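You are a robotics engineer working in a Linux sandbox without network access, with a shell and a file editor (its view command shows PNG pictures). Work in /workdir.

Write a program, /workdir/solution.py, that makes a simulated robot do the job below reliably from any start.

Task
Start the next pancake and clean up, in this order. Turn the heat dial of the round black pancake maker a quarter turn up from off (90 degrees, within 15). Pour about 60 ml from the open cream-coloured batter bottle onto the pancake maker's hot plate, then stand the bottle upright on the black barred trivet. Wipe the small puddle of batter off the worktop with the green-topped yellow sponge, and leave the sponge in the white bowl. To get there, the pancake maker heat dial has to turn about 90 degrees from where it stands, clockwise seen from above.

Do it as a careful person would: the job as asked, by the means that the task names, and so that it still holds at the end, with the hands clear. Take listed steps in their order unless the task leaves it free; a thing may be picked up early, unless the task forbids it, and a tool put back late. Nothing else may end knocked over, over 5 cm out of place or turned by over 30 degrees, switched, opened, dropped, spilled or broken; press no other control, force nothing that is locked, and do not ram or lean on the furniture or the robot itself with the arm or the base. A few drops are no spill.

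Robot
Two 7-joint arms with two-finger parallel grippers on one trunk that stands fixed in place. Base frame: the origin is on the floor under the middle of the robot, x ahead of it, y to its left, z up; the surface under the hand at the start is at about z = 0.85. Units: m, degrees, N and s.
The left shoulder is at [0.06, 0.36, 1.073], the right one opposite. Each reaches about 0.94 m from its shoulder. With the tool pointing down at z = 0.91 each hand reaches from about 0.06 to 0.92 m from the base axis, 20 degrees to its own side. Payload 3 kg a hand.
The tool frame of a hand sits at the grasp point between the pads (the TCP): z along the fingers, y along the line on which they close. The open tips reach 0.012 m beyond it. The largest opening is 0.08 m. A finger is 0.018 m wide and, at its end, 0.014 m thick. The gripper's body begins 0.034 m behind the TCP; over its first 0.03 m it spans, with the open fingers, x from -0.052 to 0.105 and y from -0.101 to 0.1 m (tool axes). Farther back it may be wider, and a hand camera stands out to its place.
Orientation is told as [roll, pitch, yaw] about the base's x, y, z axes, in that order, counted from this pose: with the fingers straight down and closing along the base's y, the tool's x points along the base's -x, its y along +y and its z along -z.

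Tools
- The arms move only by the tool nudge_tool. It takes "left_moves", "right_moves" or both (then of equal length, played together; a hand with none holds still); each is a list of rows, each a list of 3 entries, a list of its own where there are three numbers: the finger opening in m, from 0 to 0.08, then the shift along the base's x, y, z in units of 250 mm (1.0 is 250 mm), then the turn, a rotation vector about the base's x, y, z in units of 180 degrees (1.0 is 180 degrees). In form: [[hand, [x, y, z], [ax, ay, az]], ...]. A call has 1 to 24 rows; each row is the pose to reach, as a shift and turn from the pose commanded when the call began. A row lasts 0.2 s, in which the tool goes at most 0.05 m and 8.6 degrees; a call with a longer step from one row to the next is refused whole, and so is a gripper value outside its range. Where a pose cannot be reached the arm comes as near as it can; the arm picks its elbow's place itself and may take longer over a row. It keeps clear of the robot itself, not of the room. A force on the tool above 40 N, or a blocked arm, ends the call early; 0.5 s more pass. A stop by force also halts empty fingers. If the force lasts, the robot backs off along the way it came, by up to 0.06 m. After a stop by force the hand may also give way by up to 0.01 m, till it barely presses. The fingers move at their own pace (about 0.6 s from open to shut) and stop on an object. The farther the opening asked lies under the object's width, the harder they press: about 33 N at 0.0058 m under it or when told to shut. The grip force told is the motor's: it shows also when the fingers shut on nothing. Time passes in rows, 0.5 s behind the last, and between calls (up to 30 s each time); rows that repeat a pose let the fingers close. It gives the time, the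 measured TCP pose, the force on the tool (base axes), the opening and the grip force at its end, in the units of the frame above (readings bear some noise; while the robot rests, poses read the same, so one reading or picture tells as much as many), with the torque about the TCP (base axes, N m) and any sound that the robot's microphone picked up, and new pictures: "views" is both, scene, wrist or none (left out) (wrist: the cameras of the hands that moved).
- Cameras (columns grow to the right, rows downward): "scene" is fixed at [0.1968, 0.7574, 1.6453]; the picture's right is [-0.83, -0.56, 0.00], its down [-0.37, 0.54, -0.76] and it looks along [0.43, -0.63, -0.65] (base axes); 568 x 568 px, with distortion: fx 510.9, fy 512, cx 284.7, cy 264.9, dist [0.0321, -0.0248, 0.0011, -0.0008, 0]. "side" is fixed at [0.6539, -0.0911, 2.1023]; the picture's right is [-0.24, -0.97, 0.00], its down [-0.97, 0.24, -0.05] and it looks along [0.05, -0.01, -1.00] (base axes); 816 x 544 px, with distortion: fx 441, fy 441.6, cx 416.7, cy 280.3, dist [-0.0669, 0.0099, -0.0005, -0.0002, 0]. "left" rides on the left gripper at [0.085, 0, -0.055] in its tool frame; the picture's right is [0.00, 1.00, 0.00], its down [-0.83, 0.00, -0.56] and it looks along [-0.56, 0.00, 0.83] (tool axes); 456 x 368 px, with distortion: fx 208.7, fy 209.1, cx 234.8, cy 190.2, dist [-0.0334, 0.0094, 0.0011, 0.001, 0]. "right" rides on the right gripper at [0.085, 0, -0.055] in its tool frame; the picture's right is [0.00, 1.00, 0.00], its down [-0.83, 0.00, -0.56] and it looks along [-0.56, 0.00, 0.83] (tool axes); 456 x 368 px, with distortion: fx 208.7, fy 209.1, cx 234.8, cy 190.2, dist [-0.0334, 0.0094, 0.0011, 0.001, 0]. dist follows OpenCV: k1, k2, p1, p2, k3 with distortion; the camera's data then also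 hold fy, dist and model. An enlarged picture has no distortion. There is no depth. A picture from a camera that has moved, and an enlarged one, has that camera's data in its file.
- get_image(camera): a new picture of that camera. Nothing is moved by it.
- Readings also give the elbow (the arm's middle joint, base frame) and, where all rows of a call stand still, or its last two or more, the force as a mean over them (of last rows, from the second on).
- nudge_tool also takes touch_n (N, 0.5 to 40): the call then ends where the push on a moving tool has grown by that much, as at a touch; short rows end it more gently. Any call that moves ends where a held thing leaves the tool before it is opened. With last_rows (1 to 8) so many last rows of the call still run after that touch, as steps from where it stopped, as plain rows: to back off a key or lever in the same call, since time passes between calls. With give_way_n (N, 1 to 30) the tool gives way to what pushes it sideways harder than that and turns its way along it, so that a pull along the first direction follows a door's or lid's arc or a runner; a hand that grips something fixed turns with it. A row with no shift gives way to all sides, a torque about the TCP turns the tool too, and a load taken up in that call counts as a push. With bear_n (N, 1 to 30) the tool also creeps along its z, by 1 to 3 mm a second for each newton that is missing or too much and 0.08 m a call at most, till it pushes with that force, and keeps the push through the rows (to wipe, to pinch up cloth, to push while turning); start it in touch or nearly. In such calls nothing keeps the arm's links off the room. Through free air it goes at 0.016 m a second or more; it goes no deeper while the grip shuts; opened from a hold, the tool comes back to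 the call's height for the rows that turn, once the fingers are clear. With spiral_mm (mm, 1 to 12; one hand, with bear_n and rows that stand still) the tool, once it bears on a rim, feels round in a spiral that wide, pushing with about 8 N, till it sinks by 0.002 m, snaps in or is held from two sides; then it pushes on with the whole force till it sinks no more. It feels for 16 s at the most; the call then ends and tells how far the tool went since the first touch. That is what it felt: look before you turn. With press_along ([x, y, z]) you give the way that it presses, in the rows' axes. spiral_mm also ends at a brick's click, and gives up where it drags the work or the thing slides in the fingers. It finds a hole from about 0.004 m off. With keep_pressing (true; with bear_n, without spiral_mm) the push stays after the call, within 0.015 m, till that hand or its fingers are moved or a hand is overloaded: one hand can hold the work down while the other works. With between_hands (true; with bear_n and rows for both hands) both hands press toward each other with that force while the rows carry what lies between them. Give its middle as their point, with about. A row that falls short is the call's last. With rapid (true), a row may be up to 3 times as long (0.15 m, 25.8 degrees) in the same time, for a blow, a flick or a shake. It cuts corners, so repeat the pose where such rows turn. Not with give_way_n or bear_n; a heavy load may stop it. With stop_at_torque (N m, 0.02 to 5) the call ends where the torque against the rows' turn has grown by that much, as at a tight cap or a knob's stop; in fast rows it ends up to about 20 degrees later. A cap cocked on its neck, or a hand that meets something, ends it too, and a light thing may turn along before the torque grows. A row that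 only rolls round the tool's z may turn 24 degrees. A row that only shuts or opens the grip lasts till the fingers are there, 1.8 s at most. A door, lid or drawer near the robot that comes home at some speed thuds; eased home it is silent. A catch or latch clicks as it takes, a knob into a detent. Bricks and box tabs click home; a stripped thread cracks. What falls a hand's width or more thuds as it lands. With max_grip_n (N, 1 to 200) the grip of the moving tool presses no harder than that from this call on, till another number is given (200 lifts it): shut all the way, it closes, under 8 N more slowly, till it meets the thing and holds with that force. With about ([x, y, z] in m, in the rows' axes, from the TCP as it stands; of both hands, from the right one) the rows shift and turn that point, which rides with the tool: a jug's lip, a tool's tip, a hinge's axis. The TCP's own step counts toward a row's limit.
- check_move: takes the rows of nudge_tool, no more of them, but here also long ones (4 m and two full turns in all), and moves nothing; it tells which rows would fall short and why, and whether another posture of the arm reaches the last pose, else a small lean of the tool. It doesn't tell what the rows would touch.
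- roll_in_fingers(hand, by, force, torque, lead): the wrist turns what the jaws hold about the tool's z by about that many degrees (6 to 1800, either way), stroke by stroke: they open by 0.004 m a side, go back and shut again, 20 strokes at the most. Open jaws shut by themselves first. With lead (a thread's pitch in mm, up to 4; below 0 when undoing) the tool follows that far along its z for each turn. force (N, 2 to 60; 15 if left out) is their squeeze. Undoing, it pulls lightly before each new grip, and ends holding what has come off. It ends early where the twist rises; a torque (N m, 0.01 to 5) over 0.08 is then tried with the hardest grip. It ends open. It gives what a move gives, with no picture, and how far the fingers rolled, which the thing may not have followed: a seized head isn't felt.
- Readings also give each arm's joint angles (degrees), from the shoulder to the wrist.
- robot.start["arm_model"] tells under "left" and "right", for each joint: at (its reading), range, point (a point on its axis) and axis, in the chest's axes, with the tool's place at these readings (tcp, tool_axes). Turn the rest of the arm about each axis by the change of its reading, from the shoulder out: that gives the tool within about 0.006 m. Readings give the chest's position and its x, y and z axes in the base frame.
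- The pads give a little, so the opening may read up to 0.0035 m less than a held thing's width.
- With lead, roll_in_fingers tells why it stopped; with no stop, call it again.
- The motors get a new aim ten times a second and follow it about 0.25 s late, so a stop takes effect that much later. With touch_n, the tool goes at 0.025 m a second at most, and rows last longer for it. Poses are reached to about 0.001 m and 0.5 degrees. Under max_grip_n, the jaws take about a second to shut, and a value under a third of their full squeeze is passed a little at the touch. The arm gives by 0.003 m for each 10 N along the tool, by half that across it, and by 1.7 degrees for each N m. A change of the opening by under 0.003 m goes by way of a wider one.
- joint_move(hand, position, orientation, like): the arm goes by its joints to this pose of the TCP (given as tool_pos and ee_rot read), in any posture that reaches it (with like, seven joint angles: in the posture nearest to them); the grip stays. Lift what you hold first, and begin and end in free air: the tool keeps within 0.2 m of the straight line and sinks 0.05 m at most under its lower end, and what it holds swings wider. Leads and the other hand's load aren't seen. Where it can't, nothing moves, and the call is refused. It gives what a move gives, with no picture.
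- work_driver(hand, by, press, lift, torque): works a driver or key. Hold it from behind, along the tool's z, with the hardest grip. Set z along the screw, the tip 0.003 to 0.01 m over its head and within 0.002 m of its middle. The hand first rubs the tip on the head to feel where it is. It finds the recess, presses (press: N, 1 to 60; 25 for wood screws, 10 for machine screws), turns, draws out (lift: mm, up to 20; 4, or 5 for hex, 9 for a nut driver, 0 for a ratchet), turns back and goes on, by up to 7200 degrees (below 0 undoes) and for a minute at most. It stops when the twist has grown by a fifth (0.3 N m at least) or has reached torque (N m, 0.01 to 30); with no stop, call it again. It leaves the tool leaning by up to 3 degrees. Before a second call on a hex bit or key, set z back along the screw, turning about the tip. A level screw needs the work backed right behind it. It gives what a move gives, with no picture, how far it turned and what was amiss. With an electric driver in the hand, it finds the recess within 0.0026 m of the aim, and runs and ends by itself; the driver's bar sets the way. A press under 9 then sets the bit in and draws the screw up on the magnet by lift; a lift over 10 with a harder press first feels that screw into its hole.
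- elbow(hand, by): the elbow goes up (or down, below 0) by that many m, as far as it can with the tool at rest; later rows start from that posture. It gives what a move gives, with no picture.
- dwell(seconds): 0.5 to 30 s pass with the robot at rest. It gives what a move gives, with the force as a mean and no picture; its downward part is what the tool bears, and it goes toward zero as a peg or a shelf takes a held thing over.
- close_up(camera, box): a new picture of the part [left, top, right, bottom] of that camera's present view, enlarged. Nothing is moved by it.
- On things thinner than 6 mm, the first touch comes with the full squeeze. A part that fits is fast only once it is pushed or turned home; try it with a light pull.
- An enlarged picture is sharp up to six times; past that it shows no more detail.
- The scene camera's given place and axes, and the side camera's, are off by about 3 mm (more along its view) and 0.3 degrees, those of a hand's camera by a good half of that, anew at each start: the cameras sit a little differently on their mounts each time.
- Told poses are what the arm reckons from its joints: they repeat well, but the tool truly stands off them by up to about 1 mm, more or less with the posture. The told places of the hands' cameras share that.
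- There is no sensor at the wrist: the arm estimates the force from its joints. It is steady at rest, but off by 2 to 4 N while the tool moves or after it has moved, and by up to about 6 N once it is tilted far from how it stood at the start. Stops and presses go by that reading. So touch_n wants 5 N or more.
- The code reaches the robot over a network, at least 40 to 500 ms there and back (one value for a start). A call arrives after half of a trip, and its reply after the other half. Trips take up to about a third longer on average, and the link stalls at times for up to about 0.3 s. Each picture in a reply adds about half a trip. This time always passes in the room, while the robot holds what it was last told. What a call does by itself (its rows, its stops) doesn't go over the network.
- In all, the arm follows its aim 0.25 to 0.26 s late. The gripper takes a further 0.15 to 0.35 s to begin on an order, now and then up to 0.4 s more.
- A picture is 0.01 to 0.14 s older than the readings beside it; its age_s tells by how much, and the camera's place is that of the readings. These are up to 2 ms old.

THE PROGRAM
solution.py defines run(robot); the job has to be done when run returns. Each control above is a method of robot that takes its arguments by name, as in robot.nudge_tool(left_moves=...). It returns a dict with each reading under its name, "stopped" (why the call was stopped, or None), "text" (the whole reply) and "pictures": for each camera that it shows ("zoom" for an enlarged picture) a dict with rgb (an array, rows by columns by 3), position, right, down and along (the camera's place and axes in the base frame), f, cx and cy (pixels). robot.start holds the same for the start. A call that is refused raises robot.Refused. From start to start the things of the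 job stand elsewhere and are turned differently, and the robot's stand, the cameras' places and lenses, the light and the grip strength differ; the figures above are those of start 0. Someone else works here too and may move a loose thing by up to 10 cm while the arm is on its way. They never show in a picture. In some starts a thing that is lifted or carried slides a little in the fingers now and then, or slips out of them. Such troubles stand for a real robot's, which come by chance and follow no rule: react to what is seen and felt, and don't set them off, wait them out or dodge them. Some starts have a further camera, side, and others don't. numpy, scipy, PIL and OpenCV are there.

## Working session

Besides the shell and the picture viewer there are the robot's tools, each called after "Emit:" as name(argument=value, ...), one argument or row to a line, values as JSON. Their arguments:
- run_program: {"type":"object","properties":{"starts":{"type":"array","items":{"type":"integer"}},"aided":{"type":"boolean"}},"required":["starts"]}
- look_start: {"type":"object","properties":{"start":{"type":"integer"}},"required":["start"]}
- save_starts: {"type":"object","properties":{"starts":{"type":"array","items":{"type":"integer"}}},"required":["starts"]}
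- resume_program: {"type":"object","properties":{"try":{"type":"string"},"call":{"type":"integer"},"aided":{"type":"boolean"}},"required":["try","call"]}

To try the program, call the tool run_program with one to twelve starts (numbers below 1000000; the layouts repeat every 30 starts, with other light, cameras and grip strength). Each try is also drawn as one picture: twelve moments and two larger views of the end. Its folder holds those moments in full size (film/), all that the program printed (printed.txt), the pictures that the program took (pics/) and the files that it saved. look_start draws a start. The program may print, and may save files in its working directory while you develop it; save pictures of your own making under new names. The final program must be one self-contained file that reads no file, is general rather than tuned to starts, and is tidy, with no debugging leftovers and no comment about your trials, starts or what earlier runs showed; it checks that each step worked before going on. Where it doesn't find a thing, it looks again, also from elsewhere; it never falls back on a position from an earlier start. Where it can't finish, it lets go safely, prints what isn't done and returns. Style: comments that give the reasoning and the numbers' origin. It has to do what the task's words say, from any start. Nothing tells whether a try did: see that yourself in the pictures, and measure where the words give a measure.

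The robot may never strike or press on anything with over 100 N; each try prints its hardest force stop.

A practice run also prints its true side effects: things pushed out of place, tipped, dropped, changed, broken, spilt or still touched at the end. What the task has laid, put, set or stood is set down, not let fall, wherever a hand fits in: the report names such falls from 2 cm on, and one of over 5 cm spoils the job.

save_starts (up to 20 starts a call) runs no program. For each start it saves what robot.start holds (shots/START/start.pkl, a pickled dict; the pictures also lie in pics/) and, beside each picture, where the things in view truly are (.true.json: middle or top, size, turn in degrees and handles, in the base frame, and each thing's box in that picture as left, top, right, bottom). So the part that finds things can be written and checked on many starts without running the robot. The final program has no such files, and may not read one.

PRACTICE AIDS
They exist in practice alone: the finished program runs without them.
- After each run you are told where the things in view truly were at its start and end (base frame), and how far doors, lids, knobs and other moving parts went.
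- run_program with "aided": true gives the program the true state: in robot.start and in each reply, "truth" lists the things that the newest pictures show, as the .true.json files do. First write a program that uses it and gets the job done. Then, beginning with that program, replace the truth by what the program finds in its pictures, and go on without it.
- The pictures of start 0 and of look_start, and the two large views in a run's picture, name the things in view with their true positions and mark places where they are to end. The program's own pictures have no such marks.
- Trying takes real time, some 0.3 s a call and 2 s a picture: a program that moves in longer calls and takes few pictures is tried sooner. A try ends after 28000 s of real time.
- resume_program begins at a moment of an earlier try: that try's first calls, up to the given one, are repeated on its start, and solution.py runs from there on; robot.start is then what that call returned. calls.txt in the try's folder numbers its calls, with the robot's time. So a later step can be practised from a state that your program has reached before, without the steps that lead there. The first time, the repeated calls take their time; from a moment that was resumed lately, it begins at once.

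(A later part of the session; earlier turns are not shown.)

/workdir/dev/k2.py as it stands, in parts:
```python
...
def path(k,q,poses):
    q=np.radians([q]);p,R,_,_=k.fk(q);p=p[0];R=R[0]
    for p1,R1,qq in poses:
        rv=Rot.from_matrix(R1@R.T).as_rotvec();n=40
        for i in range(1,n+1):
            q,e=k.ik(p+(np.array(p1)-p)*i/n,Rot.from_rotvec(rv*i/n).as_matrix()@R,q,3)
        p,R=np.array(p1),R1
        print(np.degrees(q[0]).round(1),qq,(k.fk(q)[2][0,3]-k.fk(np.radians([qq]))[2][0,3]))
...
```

Emit:
run_program(
  starts=[100010,200031,300022,400013,500034,600025,700016,800037,900028,123479,234570,345691],
)

```text
start 100010: the program ran to its end; ended at 243 s after 160 calls; force stops 0; side effects: none; picture: runs/032_start100010/film.png
truly, at the start (base frame, m): pancake maker heat dial middle [0.556, 0.292, 0.894], turned to 0.0 degrees (shut 0.0, open 180.0); batter bottle middle [0.471, -0.03, 0.956], turned 76.0 degrees; pancake maker middle [0.709, 0.245, 0.883], turned 163.0 degrees; trivet middle [0.586, -0.461, 0.859], turned -24.0 degrees; sponge middle [0.521, -0.264, 0.866]; cereal bowl middle [0.852, -0.474, 0.884], turned -80.0 degrees
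truly, at the end (base frame, m): pancake maker heat dial middle [0.556, 0.292, 0.894], turned to 89.9 degrees (shut 0.0, open 180.0); batter bottle middle [0.588, -0.459, 0.974], turned 90.0 degrees; pancake maker middle [0.709, 0.245, 0.883], turned 163.0 degrees; trivet middle [0.586, -0.461, 0.859], turned -24.0 degrees; sponge middle [0.857, -0.472, 0.891]; cereal bowl middle [0.852, -0.474, 0.884], turned -80.0 degrees; pancake middle [0.806, -0.15, 0.86]; dinner plate middle [0.805, -0.15, 0.861], turned 180.0 degrees; grey turner middle [0.945, -0.7, 0.879], turned 180.0 degrees
truly, parts that move: pancake maker heat dial turns from 0 (shut) to 180 (open) degrees: 0 at the start, 0 to 89.9 on the way, 89.9 at the end
The heat dial stands at 88 degrees.
About 59 ml of batter are on the hot plate.
The bottle stands on the trivet.
The puddle is wiped up.
The sponge lies in the bowl.
The job is done.

start 200031: the program ran to its end; ended at 229 s after 155 calls; force stops 0; side effects: none; picture: runs/032_start200031/film.png
truly, at the start (base frame, m): pancake maker heat dial middle [0.506, 0.341, 0.894], turned to 0.0 degrees (shut 0.0, open 180.0); batter bottle middle [0.558, 0.006, 0.956], turned -99.0 degrees; pancake maker middle [0.659, 0.295, 0.883], turned 163.0 degrees; trivet middle [0.446, -0.373, 0.859], turned -111.0 degrees; sponge middle [0.59, -0.2, 0.866]; cereal bowl middle [0.767, -0.48, 0.884], turned 70.0 degrees; pancake middle [0.756, -0.1, 0.86]; dinner plate middle [0.755, -0.1, 0.861], turned 180.0 degrees
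truly, at the end (base frame, m): pancake maker heat dial middle [0.506, 0.341, 0.894], turned to 89.8 degrees (shut 0.0, open 180.0); batter bottle middle [0.451, -0.372, 0.974], turned -114.0 degrees; pancake maker middle [0.659, 0.295, 0.883], turned 163.0 degrees; trivet middle [0.446, -0.373, 0.859], turned -111.0 degrees; sponge middle [0.77, -0.48, 0.891]; cereal bowl middle [0.767, -0.48, 0.884], turned 70.0 degrees; grey turner middle [0.895, -0.65, 0.879], turned 180.0 degrees
truly, parts that move: pancake maker heat dial turns from 0 (shut) to 180 (open) degrees: 0 at the start, 0 to 90.2 on the way, 89.8 at the end
The heat dial stands at 90 degrees.
About 61 ml of batter are on the hot plate.
The bottle stands on the trivet.
The puddle is wiped up.
The sponge lies in the bowl.
The job is done.

start 300022: the program ran to its end; ended at 287 s after 159 calls; force stops 0; side effects: none; picture: runs/032_start300022/film.png
truly, at the start (base frame, m): pancake maker heat dial middle [0.506, 0.341, 0.894], turned to 0.0 degrees (shut 0.0, open 180.0); batter bottle middle [0.531, 0.018, 0.956], turned -30.0 degrees; pancake maker middle [0.659, 0.295, 0.883], turned 163.0 degrees; trivet middle [0.487, -0.484, 0.859], turned -151.0 degrees; sponge middle [0.707, -0.328, 0.866]; cereal bowl middle [0.888, -0.349, 0.884], turned -88.0 degrees
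truly, at the end (base frame, m): pancake maker heat dial middle [0.506, 0.341, 0.894], turned to 89.7 degrees (shut 0.0, open 180.0); batter bottle middle [0.49, -0.485, 0.974], turned -60.0 degrees; pancake maker middle [0.659, 0.295, 0.883], turned 163.0 degrees; trivet middle [0.487, -0.484, 0.859], turned -151.0 degrees; sponge middle [0.895, -0.356, 0.893]; cereal bowl middle [0.888, -0.349, 0.884], turned -88.0 degrees; pancake middle [0.756, -0.1, 0.86]; dinner plate middle [0.755, -0.1, 0.861], turned 180.0 degrees; grey turner middle [0.895, -0.65, 0.879], turned 180.0 degrees
truly, parts that move: pancake maker heat dial turns from 0 (shut) to 180 (open) degrees: 0 at the start, 0 to 89.8 on the way, 89.7 at the end
The heat dial stands at 90 degrees.
About 59 ml of batter are on the hot plate.
The bottle stands on the trivet.
The puddle is wiped up.
The sponge lies in the bowl.
The job is done.

start 400013: the program ran to its end; ended at 242 s after 165 calls; force stops 0; side effects: none; picture: runs/032_start400013/film.png
truly, at the start (base frame, m): pancake maker heat dial middle [0.606, 0.342, 0.894], turned to 0.0 degrees (shut 0.0, open 180.0); batter bottle middle [0.643, 0.011, 0.956], turned 145.0 degrees; pancake maker middle [0.759, 0.295, 0.883], turned 163.0 degrees; trivet middle [0.548, -0.439, 0.859], turned -7.0 degrees; sponge middle [0.69, -0.2, 0.866]; cereal bowl middle [0.851, -0.358, 0.884], turned -161.0 degrees
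truly, at the end (base frame, m): pancake maker heat dial middle [0.606, 0.342, 0.894], turned to 88.6 degrees (shut 0.0, open 180.0); batter bottle middle [0.55, -0.436, 0.974], turned 140.0 degrees; pancake maker middle [0.759, 0.295, 0.883], turned 163.0 degrees; trivet middle [0.548, -0.439, 0.859], turned -7.0 degrees; sponge middle [0.856, -0.359, 0.891]; cereal bowl middle [0.851, -0.358, 0.884], turned -161.0 degrees; pancake middle [0.856, -0.1, 0.86]; dinner plate middle [0.855, -0.1, 0.861], turned -180.0 degrees
truly, parts that move: pancake maker heat dial turns from 0 (shut) to 180 (open) degrees: 0 at the start, 0 to 88.6 on the way, 88.6 at the end; top tool unit drawer slides from 0 (shut) to 475 (open) mm: 0 at the start, 0 to 0 on the way, 0 at the end
The heat dial stands at 88 degrees.
About 62 ml of batter are on the hot plate.
The bottle stands on the trivet.
The puddle is wiped up.
The sponge lies in the bowl.
The job is done.

start 500034: the program ran to its end; ended at 266 s after 151 calls; force stops 0; side effects: none; picture: runs/032_start500034/film.png
truly, at the start (base frame, m): pancake maker heat dial middle [0.556, 0.342, 0.894], turned to 0.0 degrees (shut 0.0, open 180.0); batter bottle middle [0.449, -0.013, 0.956], turned -81.0 degrees; pancake maker middle [0.709, 0.295, 0.883], turned 163.0 degrees; trivet middle [0.491, -0.437, 0.859], turned 73.0 degrees; sponge middle [0.485, -0.25, 0.866]; cereal bowl middle [0.923, -0.428, 0.884], turned -52.0 degrees; pancake middle [0.806, -0.1, 0.86]; dinner plate middle [0.805, -0.1, 0.861], turned 180.0 degrees
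truly, at the end (base frame, m): pancake maker heat dial middle [0.556, 0.342, 0.894], turned to 89.9 degrees (shut 0.0, open 180.0); batter bottle middle [0.489, -0.442, 0.974], turned -112.0 degrees; pancake maker middle [0.709, 0.295, 0.883], turned 163.0 degrees; trivet middle [0.491, -0.437, 0.859], turned 73.0 degrees; sponge middle [0.927, -0.429, 0.891]; cereal bowl middle [0.923, -0.428, 0.884], turned -52.0 degrees; grey turner middle [0.945, -0.65, 0.879], turned 180.0 degrees; pancake middle [0.806, -0.1, 0.86]; dinner plate middle [0.805, -0.1, 0.861], turned 180.0 degrees
truly, parts that move: pancake maker heat dial turns from 0 (shut) to 180 (open) degrees: 0 at the start, 0 to 89.9 on the way, 89.9 at the end
The heat dial stands at 90 degrees.
About 58 ml of batter are on the hot plate.
The bottle stands on the trivet.
The puddle is wiped up.
The sponge lies in the bowl.
The job is done.

start 600025: the program ran to its end; ended at 260 s after 165 calls; force stops 0; side effects: none; picture: runs/032_start600025/film.png
truly, at the start (base frame, m): pancake maker heat dial middle [0.606, 0.342, 0.894], turned to 0.0 degrees (shut 0.0, open 180.0); batter bottle middle [0.502, -0.082, 0.956], turned -93.0 degrees; pancake maker middle [0.759, 0.295, 0.883], turned 163.0 degrees; trivet middle [0.546, -0.546, 0.859], turned 111.0 degrees; sponge middle [0.618, -0.217, 0.866]; cereal bowl middle [0.862, -0.458, 0.884], turned -139.0 degrees
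truly, at the end (base frame, m): pancake maker heat dial middle [0.605, 0.342, 0.894], turned to 89.5 degrees (shut 0.0, open 180.0); batter bottle middle [0.546, -0.543, 0.974], turned -71.0 degrees; pancake maker middle [0.759, 0.295, 0.883], turned 163.0 degrees; trivet middle [0.546, -0.546, 0.859], turned 111.0 degrees; sponge middle [0.867, -0.456, 0.891]; cereal bowl middle [0.862, -0.458, 0.884], turned -139.0 degrees
truly, parts that move: pancake maker heat dial turns from 0 (shut) to 180 (open) degrees: 0 at the start, 0 to 89.6 on the way, 89.5 at the end
The heat dial stands at 89 degrees.
About 54 ml of batter are on the hot plate.
The bottle stands on the trivet.
The puddle is wiped up.
The sponge lies in the bowl.
The job is done.

start 700016: the program ran to its end; ended at 358 s after 196 calls; force stops 0; side effects: none; picture: runs/032_start700016/film.png
truly, at the start (base frame, m): pancake maker heat dial middle [0.556, 0.292, 0.894], turned to 0.0 degrees (shut 0.0, open 180.0); batter bottle middle [0.461, -0.073, 0.956], turned -116.0 degrees; pancake maker middle [0.709, 0.245, 0.883], turned 163.0 degrees; trivet middle [0.53, -0.402, 0.859], turned -89.0 degrees; sponge middle [0.452, -0.259, 0.866]; cereal bowl middle [0.716, -0.523, 0.884], turned 97.0 degrees
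truly, at the end (base frame, m): pancake maker heat dial middle [0.556, 0.292, 0.894], turned to 88.9 degrees (shut 0.0, open 180.0); batter bottle middle [0.53, -0.4, 0.974], turned 148.0 degrees; pancake maker middle [0.709, 0.245, 0.883], turned 163.0 degrees; trivet middle [0.53, -0.402, 0.859], turned -89.0 degrees; sponge middle [0.718, -0.523, 0.891]; cereal bowl middle [0.716, -0.523, 0.884], turned 97.0 degrees; grey turner middle [0.945, -0.7, 0.879], turned 180.0 degrees
truly, parts that move: pancake maker heat dial turns from 0 (shut) to 180 (open) degrees: 0 at the start, 0 to 89.1 on the way, 88.9 at the end
The heat dial stands at 88 degrees.
About 62 ml of batter are on the hot plate.
Setback: the right arm did not get through: stopped in row 17 (right hand): the held thing left the tool; the commanded pose is now the measured one.
The bottle stands on the trivet.
The puddle is wiped up.
The sponge lies in the bowl.
The job is done.

start 800037: the program ran to its end; ended at 282 s after 158 calls; force stops 0; side effects: none; picture: runs/032_start800037/film.png
truly, at the start (base frame, m): pancake maker heat dial middle [0.556, 0.342, 0.894], turned to 0.0 degrees (shut 0.0, open 180.0); batter bottle middle [0.44, -0.045, 0.956], turned -68.0 degrees; pancake maker middle [0.709, 0.295, 0.883], turned 163.0 degrees; trivet middle [0.526, -0.504, 0.859], turned 30.0 degrees; sponge middle [0.466, -0.164, 0.866]; cereal bowl middle [0.834, -0.373, 0.884], turned -167.0 degrees; pancake middle [0.806, -0.1, 0.86]; dinner plate middle [0.805, -0.1, 0.861], turned 180.0 degrees
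truly, at the end (base frame, m): pancake maker heat dial middle [0.556, 0.342, 0.894], turned to 90.0 degrees (shut 0.0, open 180.0); batter bottle middle [0.527, -0.501, 0.974], turned -75.0 degrees; pancake maker middle [0.709, 0.295, 0.883], turned 163.0 degrees; trivet middle [0.526, -0.504, 0.859], turned 30.0 degrees; sponge middle [0.835, -0.372, 0.89]; cereal bowl middle [0.834, -0.373, 0.884], turned -167.0 degrees; pancake middle [0.806, -0.1, 0.86]; dinner plate middle [0.805, -0.1, 0.861], turned 180.0 degrees
truly, parts that move: pancake maker heat dial turns from 0 (shut) to 180 (open) degrees: 0 at the start, 0 to 90.1 on the way, 90 at the end
The heat dial stands at 90 degrees.
About 59 ml of batter are on the hot plate.
The bottle stands on the trivet.
The puddle is wiped up.
The sponge lies in the bowl.
The job is done.

start 900028: the program ran to its end; ended at 322 s after 225 calls; force stops 0; side effects: none; picture: runs/032_start900028/film.png
truly, at the start (base frame, m): pancake maker heat dial middle [0.556, 0.292, 0.894], turned to 0.0 degrees (shut 0.0, open 180.0); batter bottle middle [0.484, -0.053, 0.956], turned -99.0 degrees; pancake maker middle [0.709, 0.245, 0.883], turned 163.0 degrees; trivet middle [0.49, -0.526, 0.859], turned 89.0 degrees; sponge middle [0.539, -0.33, 0.866]; cereal bowl middle [0.729, -0.48, 0.884], turned -19.0 degrees
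truly, at the end (base frame, m): pancake maker heat dial middle [0.556, 0.292, 0.894], turned to 90.3 degrees (shut 0.0, open 180.0); batter bottle middle [0.491, -0.523, 0.974], turned -59.0 degrees; pancake maker middle [0.709, 0.245, 0.883], turned 163.0 degrees; trivet middle [0.49, -0.526, 0.859], turned 89.0 degrees; sponge middle [0.733, -0.48, 0.891]; cereal bowl middle [0.729, -0.48, 0.884], turned -19.0 degrees; pancake middle [0.806, -0.15, 0.86]; dinner plate middle [0.805, -0.15, 0.861], turned 180.0 degrees
truly, parts that move: pancake maker heat dial turns from 0 (shut) to 180 (open) degrees: 0 at the start, 0 to 90.3 on the way, 90.3 at the end
The heat dial stands at 90 degrees.
Setback: the bottle has slid toward the finger tips.
About 60 ml of batter are on the hot plate.
The bottle stands on the trivet.
The puddle is wiped up.
The sponge lies in the bowl.
The job is done.

start 123479: the program ran to its end; ended at 333 s after 204 calls; force stops 0; side effects: none; picture: runs/032_start123479/film.png
truly, at the start (base frame, m): pancake maker heat dial middle [0.456, 0.441, 0.894], turned to 0.0 degrees (shut 0.0, open 180.0); batter bottle middle [0.367, 0.068, 0.956], turned 77.0 degrees; pancake maker middle [0.609, 0.395, 0.883], turned 163.0 degrees; trivet middle [0.416, -0.392, 0.859], turned 96.0 degrees; sponge middle [0.54, -0.1, 0.866]; cereal bowl middle [0.854, -0.237, 0.884], turned 108.0 degrees; pancake middle [0.706, 0.0, 0.86]; dinner plate middle [0.705, 0.0, 0.861], turned 180.0 degrees
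truly, at the end (base frame, m): pancake maker heat dial middle [0.456, 0.441, 0.894], turned to 90.8 degrees (shut 0.0, open 180.0); batter bottle middle [0.412, -0.394, 0.974], turned 23.0 degrees; pancake maker middle [0.609, 0.395, 0.883], turned 163.0 degrees; trivet middle [0.416, -0.392, 0.859], turned 96.0 degrees; sponge middle [0.856, -0.239, 0.891]; cereal bowl middle [0.854, -0.237, 0.884], turned 108.0 degrees; pancake middle [0.706, 0.0, 0.86]; dinner plate middle [0.705, 0.0, 0.861], turned 180.0 degrees; grey turner middle [0.845, -0.55, 0.879], turned 180.0 degrees
truly, parts that move: pancake maker heat dial turns from 0 (shut) to 180 (open) degrees: 0 at the start, 0 to 90.8 on the way, 90.8 at the end
The heat dial stands at 91 degrees.
About 56 ml of batter are on the hot plate.
Setback: the bottle has slid toward the finger tips.
The bottle stands on the trivet.
The puddle is wiped up.
The sponge lies in the bowl.
The job is done.

start 234570: the program ran to its end; ended at 395 s after 244 calls; force stops 0; side effects: none; picture: runs/032_start234570/film.png
truly, at the start (base frame, m): pancake maker heat dial middle [0.506, 0.342, 0.894], turned to 0.0 degrees (shut 0.0, open 180.0); batter bottle middle [0.541, 0.017, 0.956], turned -113.0 degrees; pancake maker middle [0.659, 0.295, 0.883], turned 163.0 degrees; trivet middle [0.447, -0.428, 0.859], turned 113.0 degrees; sponge middle [0.447, -0.233, 0.866]; cereal bowl middle [0.909, -0.358, 0.884], turned 102.0 degrees
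truly, at the end (base frame, m): pancake maker heat dial middle [0.506, 0.342, 0.894], turned to 90.0 degrees (shut 0.0, open 180.0); batter bottle middle [0.444, -0.428, 0.974], turned -97.0 degrees; pancake maker middle [0.659, 0.295, 0.883], turned 163.0 degrees; trivet middle [0.447, -0.428, 0.859], turned 113.0 degrees; sponge middle [0.915, -0.357, 0.891]; cereal bowl middle [0.909, -0.358, 0.884], turned 102.0 degrees; pancake middle [0.756, -0.1, 0.86]; dinner plate middle [0.755, -0.1, 0.861], turned 180.0 degrees; grey turner middle [0.895, -0.65, 0.879], turned 180.0 degrees
truly, parts that move: pancake maker heat dial turns from 0 (shut) to 180 (open) degrees: 0 at the start, 0 to 90 on the way, 90 at the end
The heat dial stands at 90 degrees.
About 54 ml of batter are on the hot plate.
Setback: the bottle has slid toward the finger tips.
The bottle stands on the trivet.
The puddle is wiped up.
The sponge lies in the bowl.
The job is done.

start 345691: the program ran to its end; ended at 472 s after 260 calls; force stops 0; side effects: none; picture: runs/032_start345691/film.png
truly, at the start (base frame, m): pancake maker heat dial middle [0.506, 0.392, 0.894], turned to 0.0 degrees (shut 0.0, open 180.0); batter bottle middle [0.403, -0.02, 0.956], turned -77.0 degrees; pancake maker middle [0.659, 0.345, 0.883], turned 163.0 degrees; trivet middle [0.434, -0.347, 0.859], turned 176.0 degrees; sponge middle [0.784, -0.237, 0.866]; cereal bowl middle [0.766, -0.441, 0.884], turned 74.0 degrees
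truly, at the end (base frame, m): pancake maker heat dial middle [0.506, 0.392, 0.894], turned to 90.0 degrees (shut 0.0, open 180.0); batter bottle middle [0.436, -0.353, 0.974], turned -52.0 degrees; pancake maker middle [0.659, 0.345, 0.883], turned 163.0 degrees; trivet middle [0.434, -0.347, 0.859], turned 176.0 degrees; sponge middle [0.767, -0.443, 0.891]; cereal bowl middle [0.766, -0.441, 0.884], turned 74.0 degrees; grey turner middle [0.895, -0.6, 0.879], turned 180.0 degrees
truly, parts that move: pancake maker heat dial turns from 0 (shut) to 180 (open) degrees: 0 at the start, 0 to 90.1 on the way, 90 at the end
The heat dial stands at 90 degrees.
Setback: the bottle has slid toward the finger tips.
Setback: the bottle has slid toward the finger tips.
About 55 ml of batter are on the hot plate.
The bottle stands on the trivet.
The puddle is wiped up.
The sponge lies in the bowl.
The job is done.
```

View /workdir/runs/032_start700016/film.png

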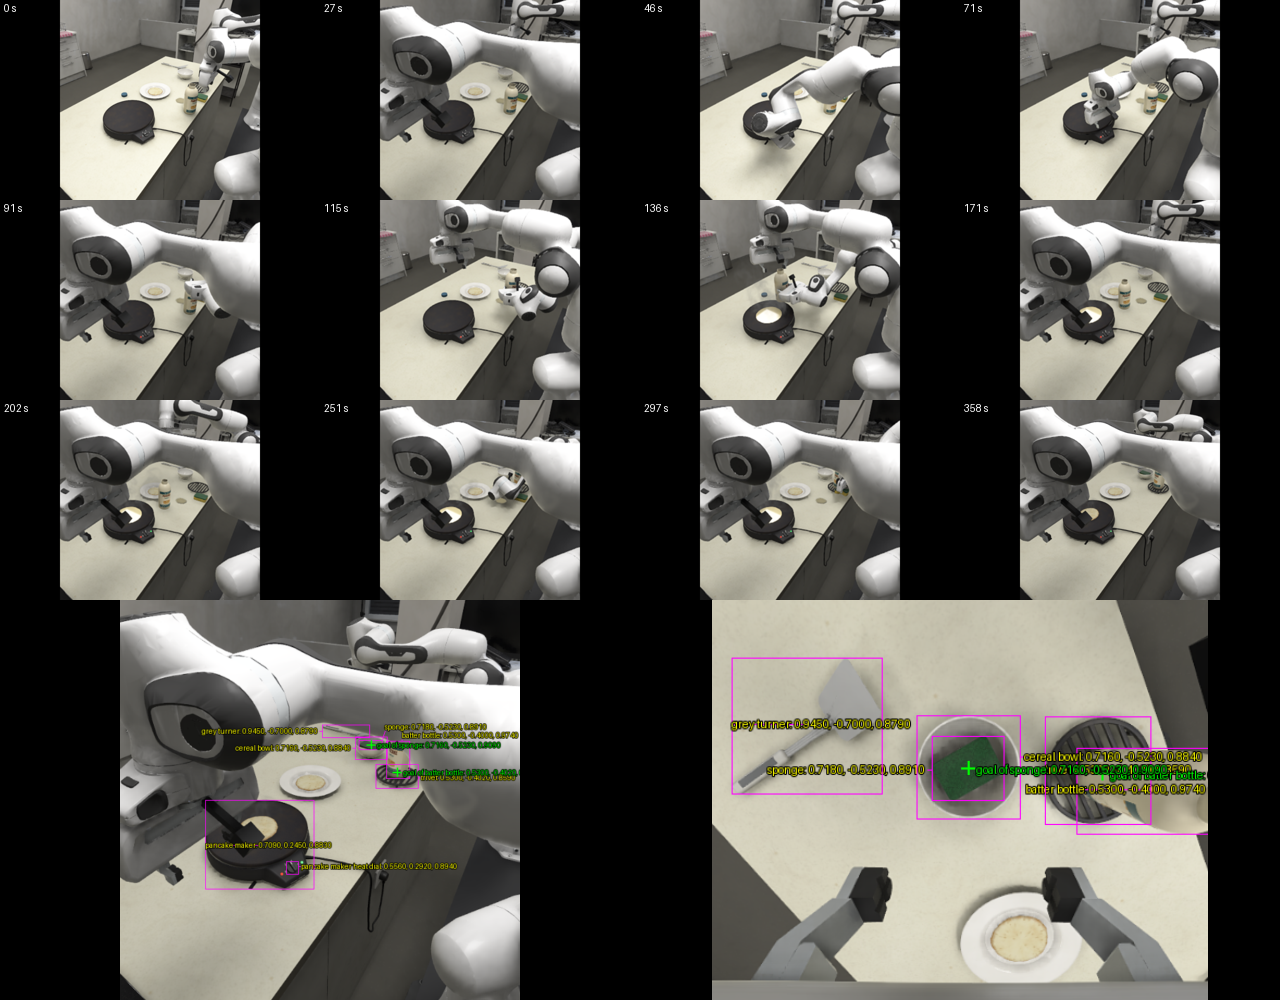

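```bash
cd /workdir/runs/032_start700016 && ls . film pics | head -120 && cat calls.txt | cut -c1-220 | sed -n 60,150p
```

```text
.:
calls.txt
film
film.png
pics
printed.txt
solution.py

film:
00_0s.png
01_27s.png
02_46s.png
03_71s.png
04_91s.png
05_115s.png
06_136s.png
07_171s.png
08_202s.png
09_251s.png
10_297s.png
11_358s.png

pics:
000_left.json
000_left.png
000_right.json
000_right.png
000_scene.json
000_scene.png
000_side.json
000_side.png
008_right.json
008_right.png
012_right.json
012_right.png
020_left.json
020_left.png
024_left.json
024_left.png
025_zoom.json
025_zoom.png
029_left.json
029_left.png
030_zoom.json
030_zoom.png
049_left.json
049_left.png
050_zoom.json
050_zoom.png
058_right.json
058_right.png
062_right.json
062_right.png
064_right.json
064_right.png
067_right.json
067_right.png
069_right.json
069_right.png
078_right.json
078_right.png
082_left.json
082_left.png
086_right.json
086_right.png
087_left.json
087_left.png
088_left.json
088_left.png
091_left.json
091_left.png
093_left.json
093_left.png
098_left.json
098_left.png
099_right.json
099_right.png
123_right.json
123_right.png
127_right.json
127_right.png
130_right.json
130_right.png
137_right.json
137_right.png
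142_right.json
142_right.png
145_right.json
145_right.png
147_right.json
147_right.png
149_right.json
149_right.png
157_right.json
157_right.png
160_scene.json
160_scene.png
161_zoom.json
161_zoom.png
174_right.json
174_right.png
181_right.json
181_right.png
184_right.json
184_right.png
189_right.json
189_right.png
191_right.json
191_right.png
202_right.json
202_right.png
217_right.json
217_right.png
221_right.json
221_right.png
224_right.json
224_right.png
233_right.json
233_right.png
60 109.4 s nudge_tool
61 109.7 s get_image
62 111.3 s check_move
63 115.3 s nudge_tool
64 115.7 s get_image
65 117.6 s check_move
66 121.6 s nudge_tool
67 122.0 s get_image
68 122.7 s get_image
69 123.4 s get_image
70 128.9 s nudge_tool
71 129.3 s get_image
72 130.7 s nudge_tool
73 131.0 s get_image
74 132.6 s nudge_tool
75 136.2 s nudge_tool
76 139.1 s dwell
77 139.4 s get_image
78 140.1 s get_image
79 140.8 s check_move
80 144.8 s nudge_tool
81 145.9 s joint_move
82 146.6 s check_move
83 148.7 s check_move
84 152.9 s nudge_tool
85 154.6 s nudge_tool
86 155.6 s nudge_tool
87 157.7 s nudge_tool
88 158.9 s nudge_tool
89 160.0 s nudge_tool
90 160.4 s check_move
91 162.1 s nudge_tool
92 163.1 s joint_move
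93 163.6 s check_move
94 168.8 s nudge_tool
95 170.9 s joint_move
96 171.7 s check_move
97 173.8 s nudge_tool
98 174.1 s get_image
99 177.0 s check_move
100 181.1 s nudge_tool
101 181.4 s get_image
102 184.1 s check_move
103 188.1 s nudge_tool
104 188.5 s get_image
105 190.8 s check_move
106 192.5 s nudge_tool
107 193.6 s joint_move
108 194.5 s check_move
109 197.8 s nudge_tool
110 198.1 s get_image
111 201.9 s check_move
112 207.6 s nudge_tool
113 212.1 s nudge_tool
114 212.4 s get_image
115 214.6 s nudge_tool
116 214.9 s get_image
117 217.2 s nudge_tool
118 217.5 s get_image
119 219.4 s nudge_tool
120 219.8 s get_image
121 221.5 s nudge_tool
122 223.8 s nudge_tool
123 225.2 s nudge_tool
124 226.3 s nudge_tool
125 227.8 s nudge_tool
126 229.8 s nudge_tool
127 230.2 s get_image
128 231.3 s check_move
129 236.4 s nudge_tool
130 236.7 s get_image
131 237.5 s close_up
132 241.4 s nudge_tool
133 244.0 s nudge_tool
134 245.8 s nudge_tool
135 246.8 s nudge_tool
136 248.9 s nudge_tool
137 250.8 s nudge_tool
138 252.4 s nudge_tool
139 253.5 s nudge_tool
140 255.8 s nudge_tool
141 256.7 s check_move
142 261.1 s nudge_tool
143 261.5 s get_image
144 263.8 s check_move
145 266.0 s nudge_tool
146 267.8 s joint_move
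147 268.8 s check_move
148 272.1 s nudge_tool
149 272.4 s get_image
150 273.8 s check_move
```

```bash
cd /workdir && cat > dev/mont.py <<'EOF'
import sys, glob, os
from PIL import Image, ImageDraw
run = sys.argv[1]
ds = sorted(glob.glob(f'runs/{run}_start*'))
W, H = 304, 245
out = Image.new('RGB', (W * 6, H * ((len(ds) + 1) // 2)))
for i, d in enumerate(ds):
    r = sorted(glob.glob(d + '/pics/*_right.png'))
    l = sorted(glob.glob(d + '/pics/*_left.png'))
    for j, p in enumerate([l[-1], r[-5], r[-4]]):
        im = Image.open(p).convert('RGB').resize((W, H), Image.LANCZOS)
        ImageDraw.Draw(im).text((3, 3), d.split('start')[1] + ' ' + os.path.basename(p), fill=(255, 0, 0))
        out.paste(im, ((i % 2 * 3 + j) * W, i // 2 * H))
out.save(f'/tmp/mont_{run}.png')
EOF
python3 dev/mont.py 032
```

```text
(no output)
```

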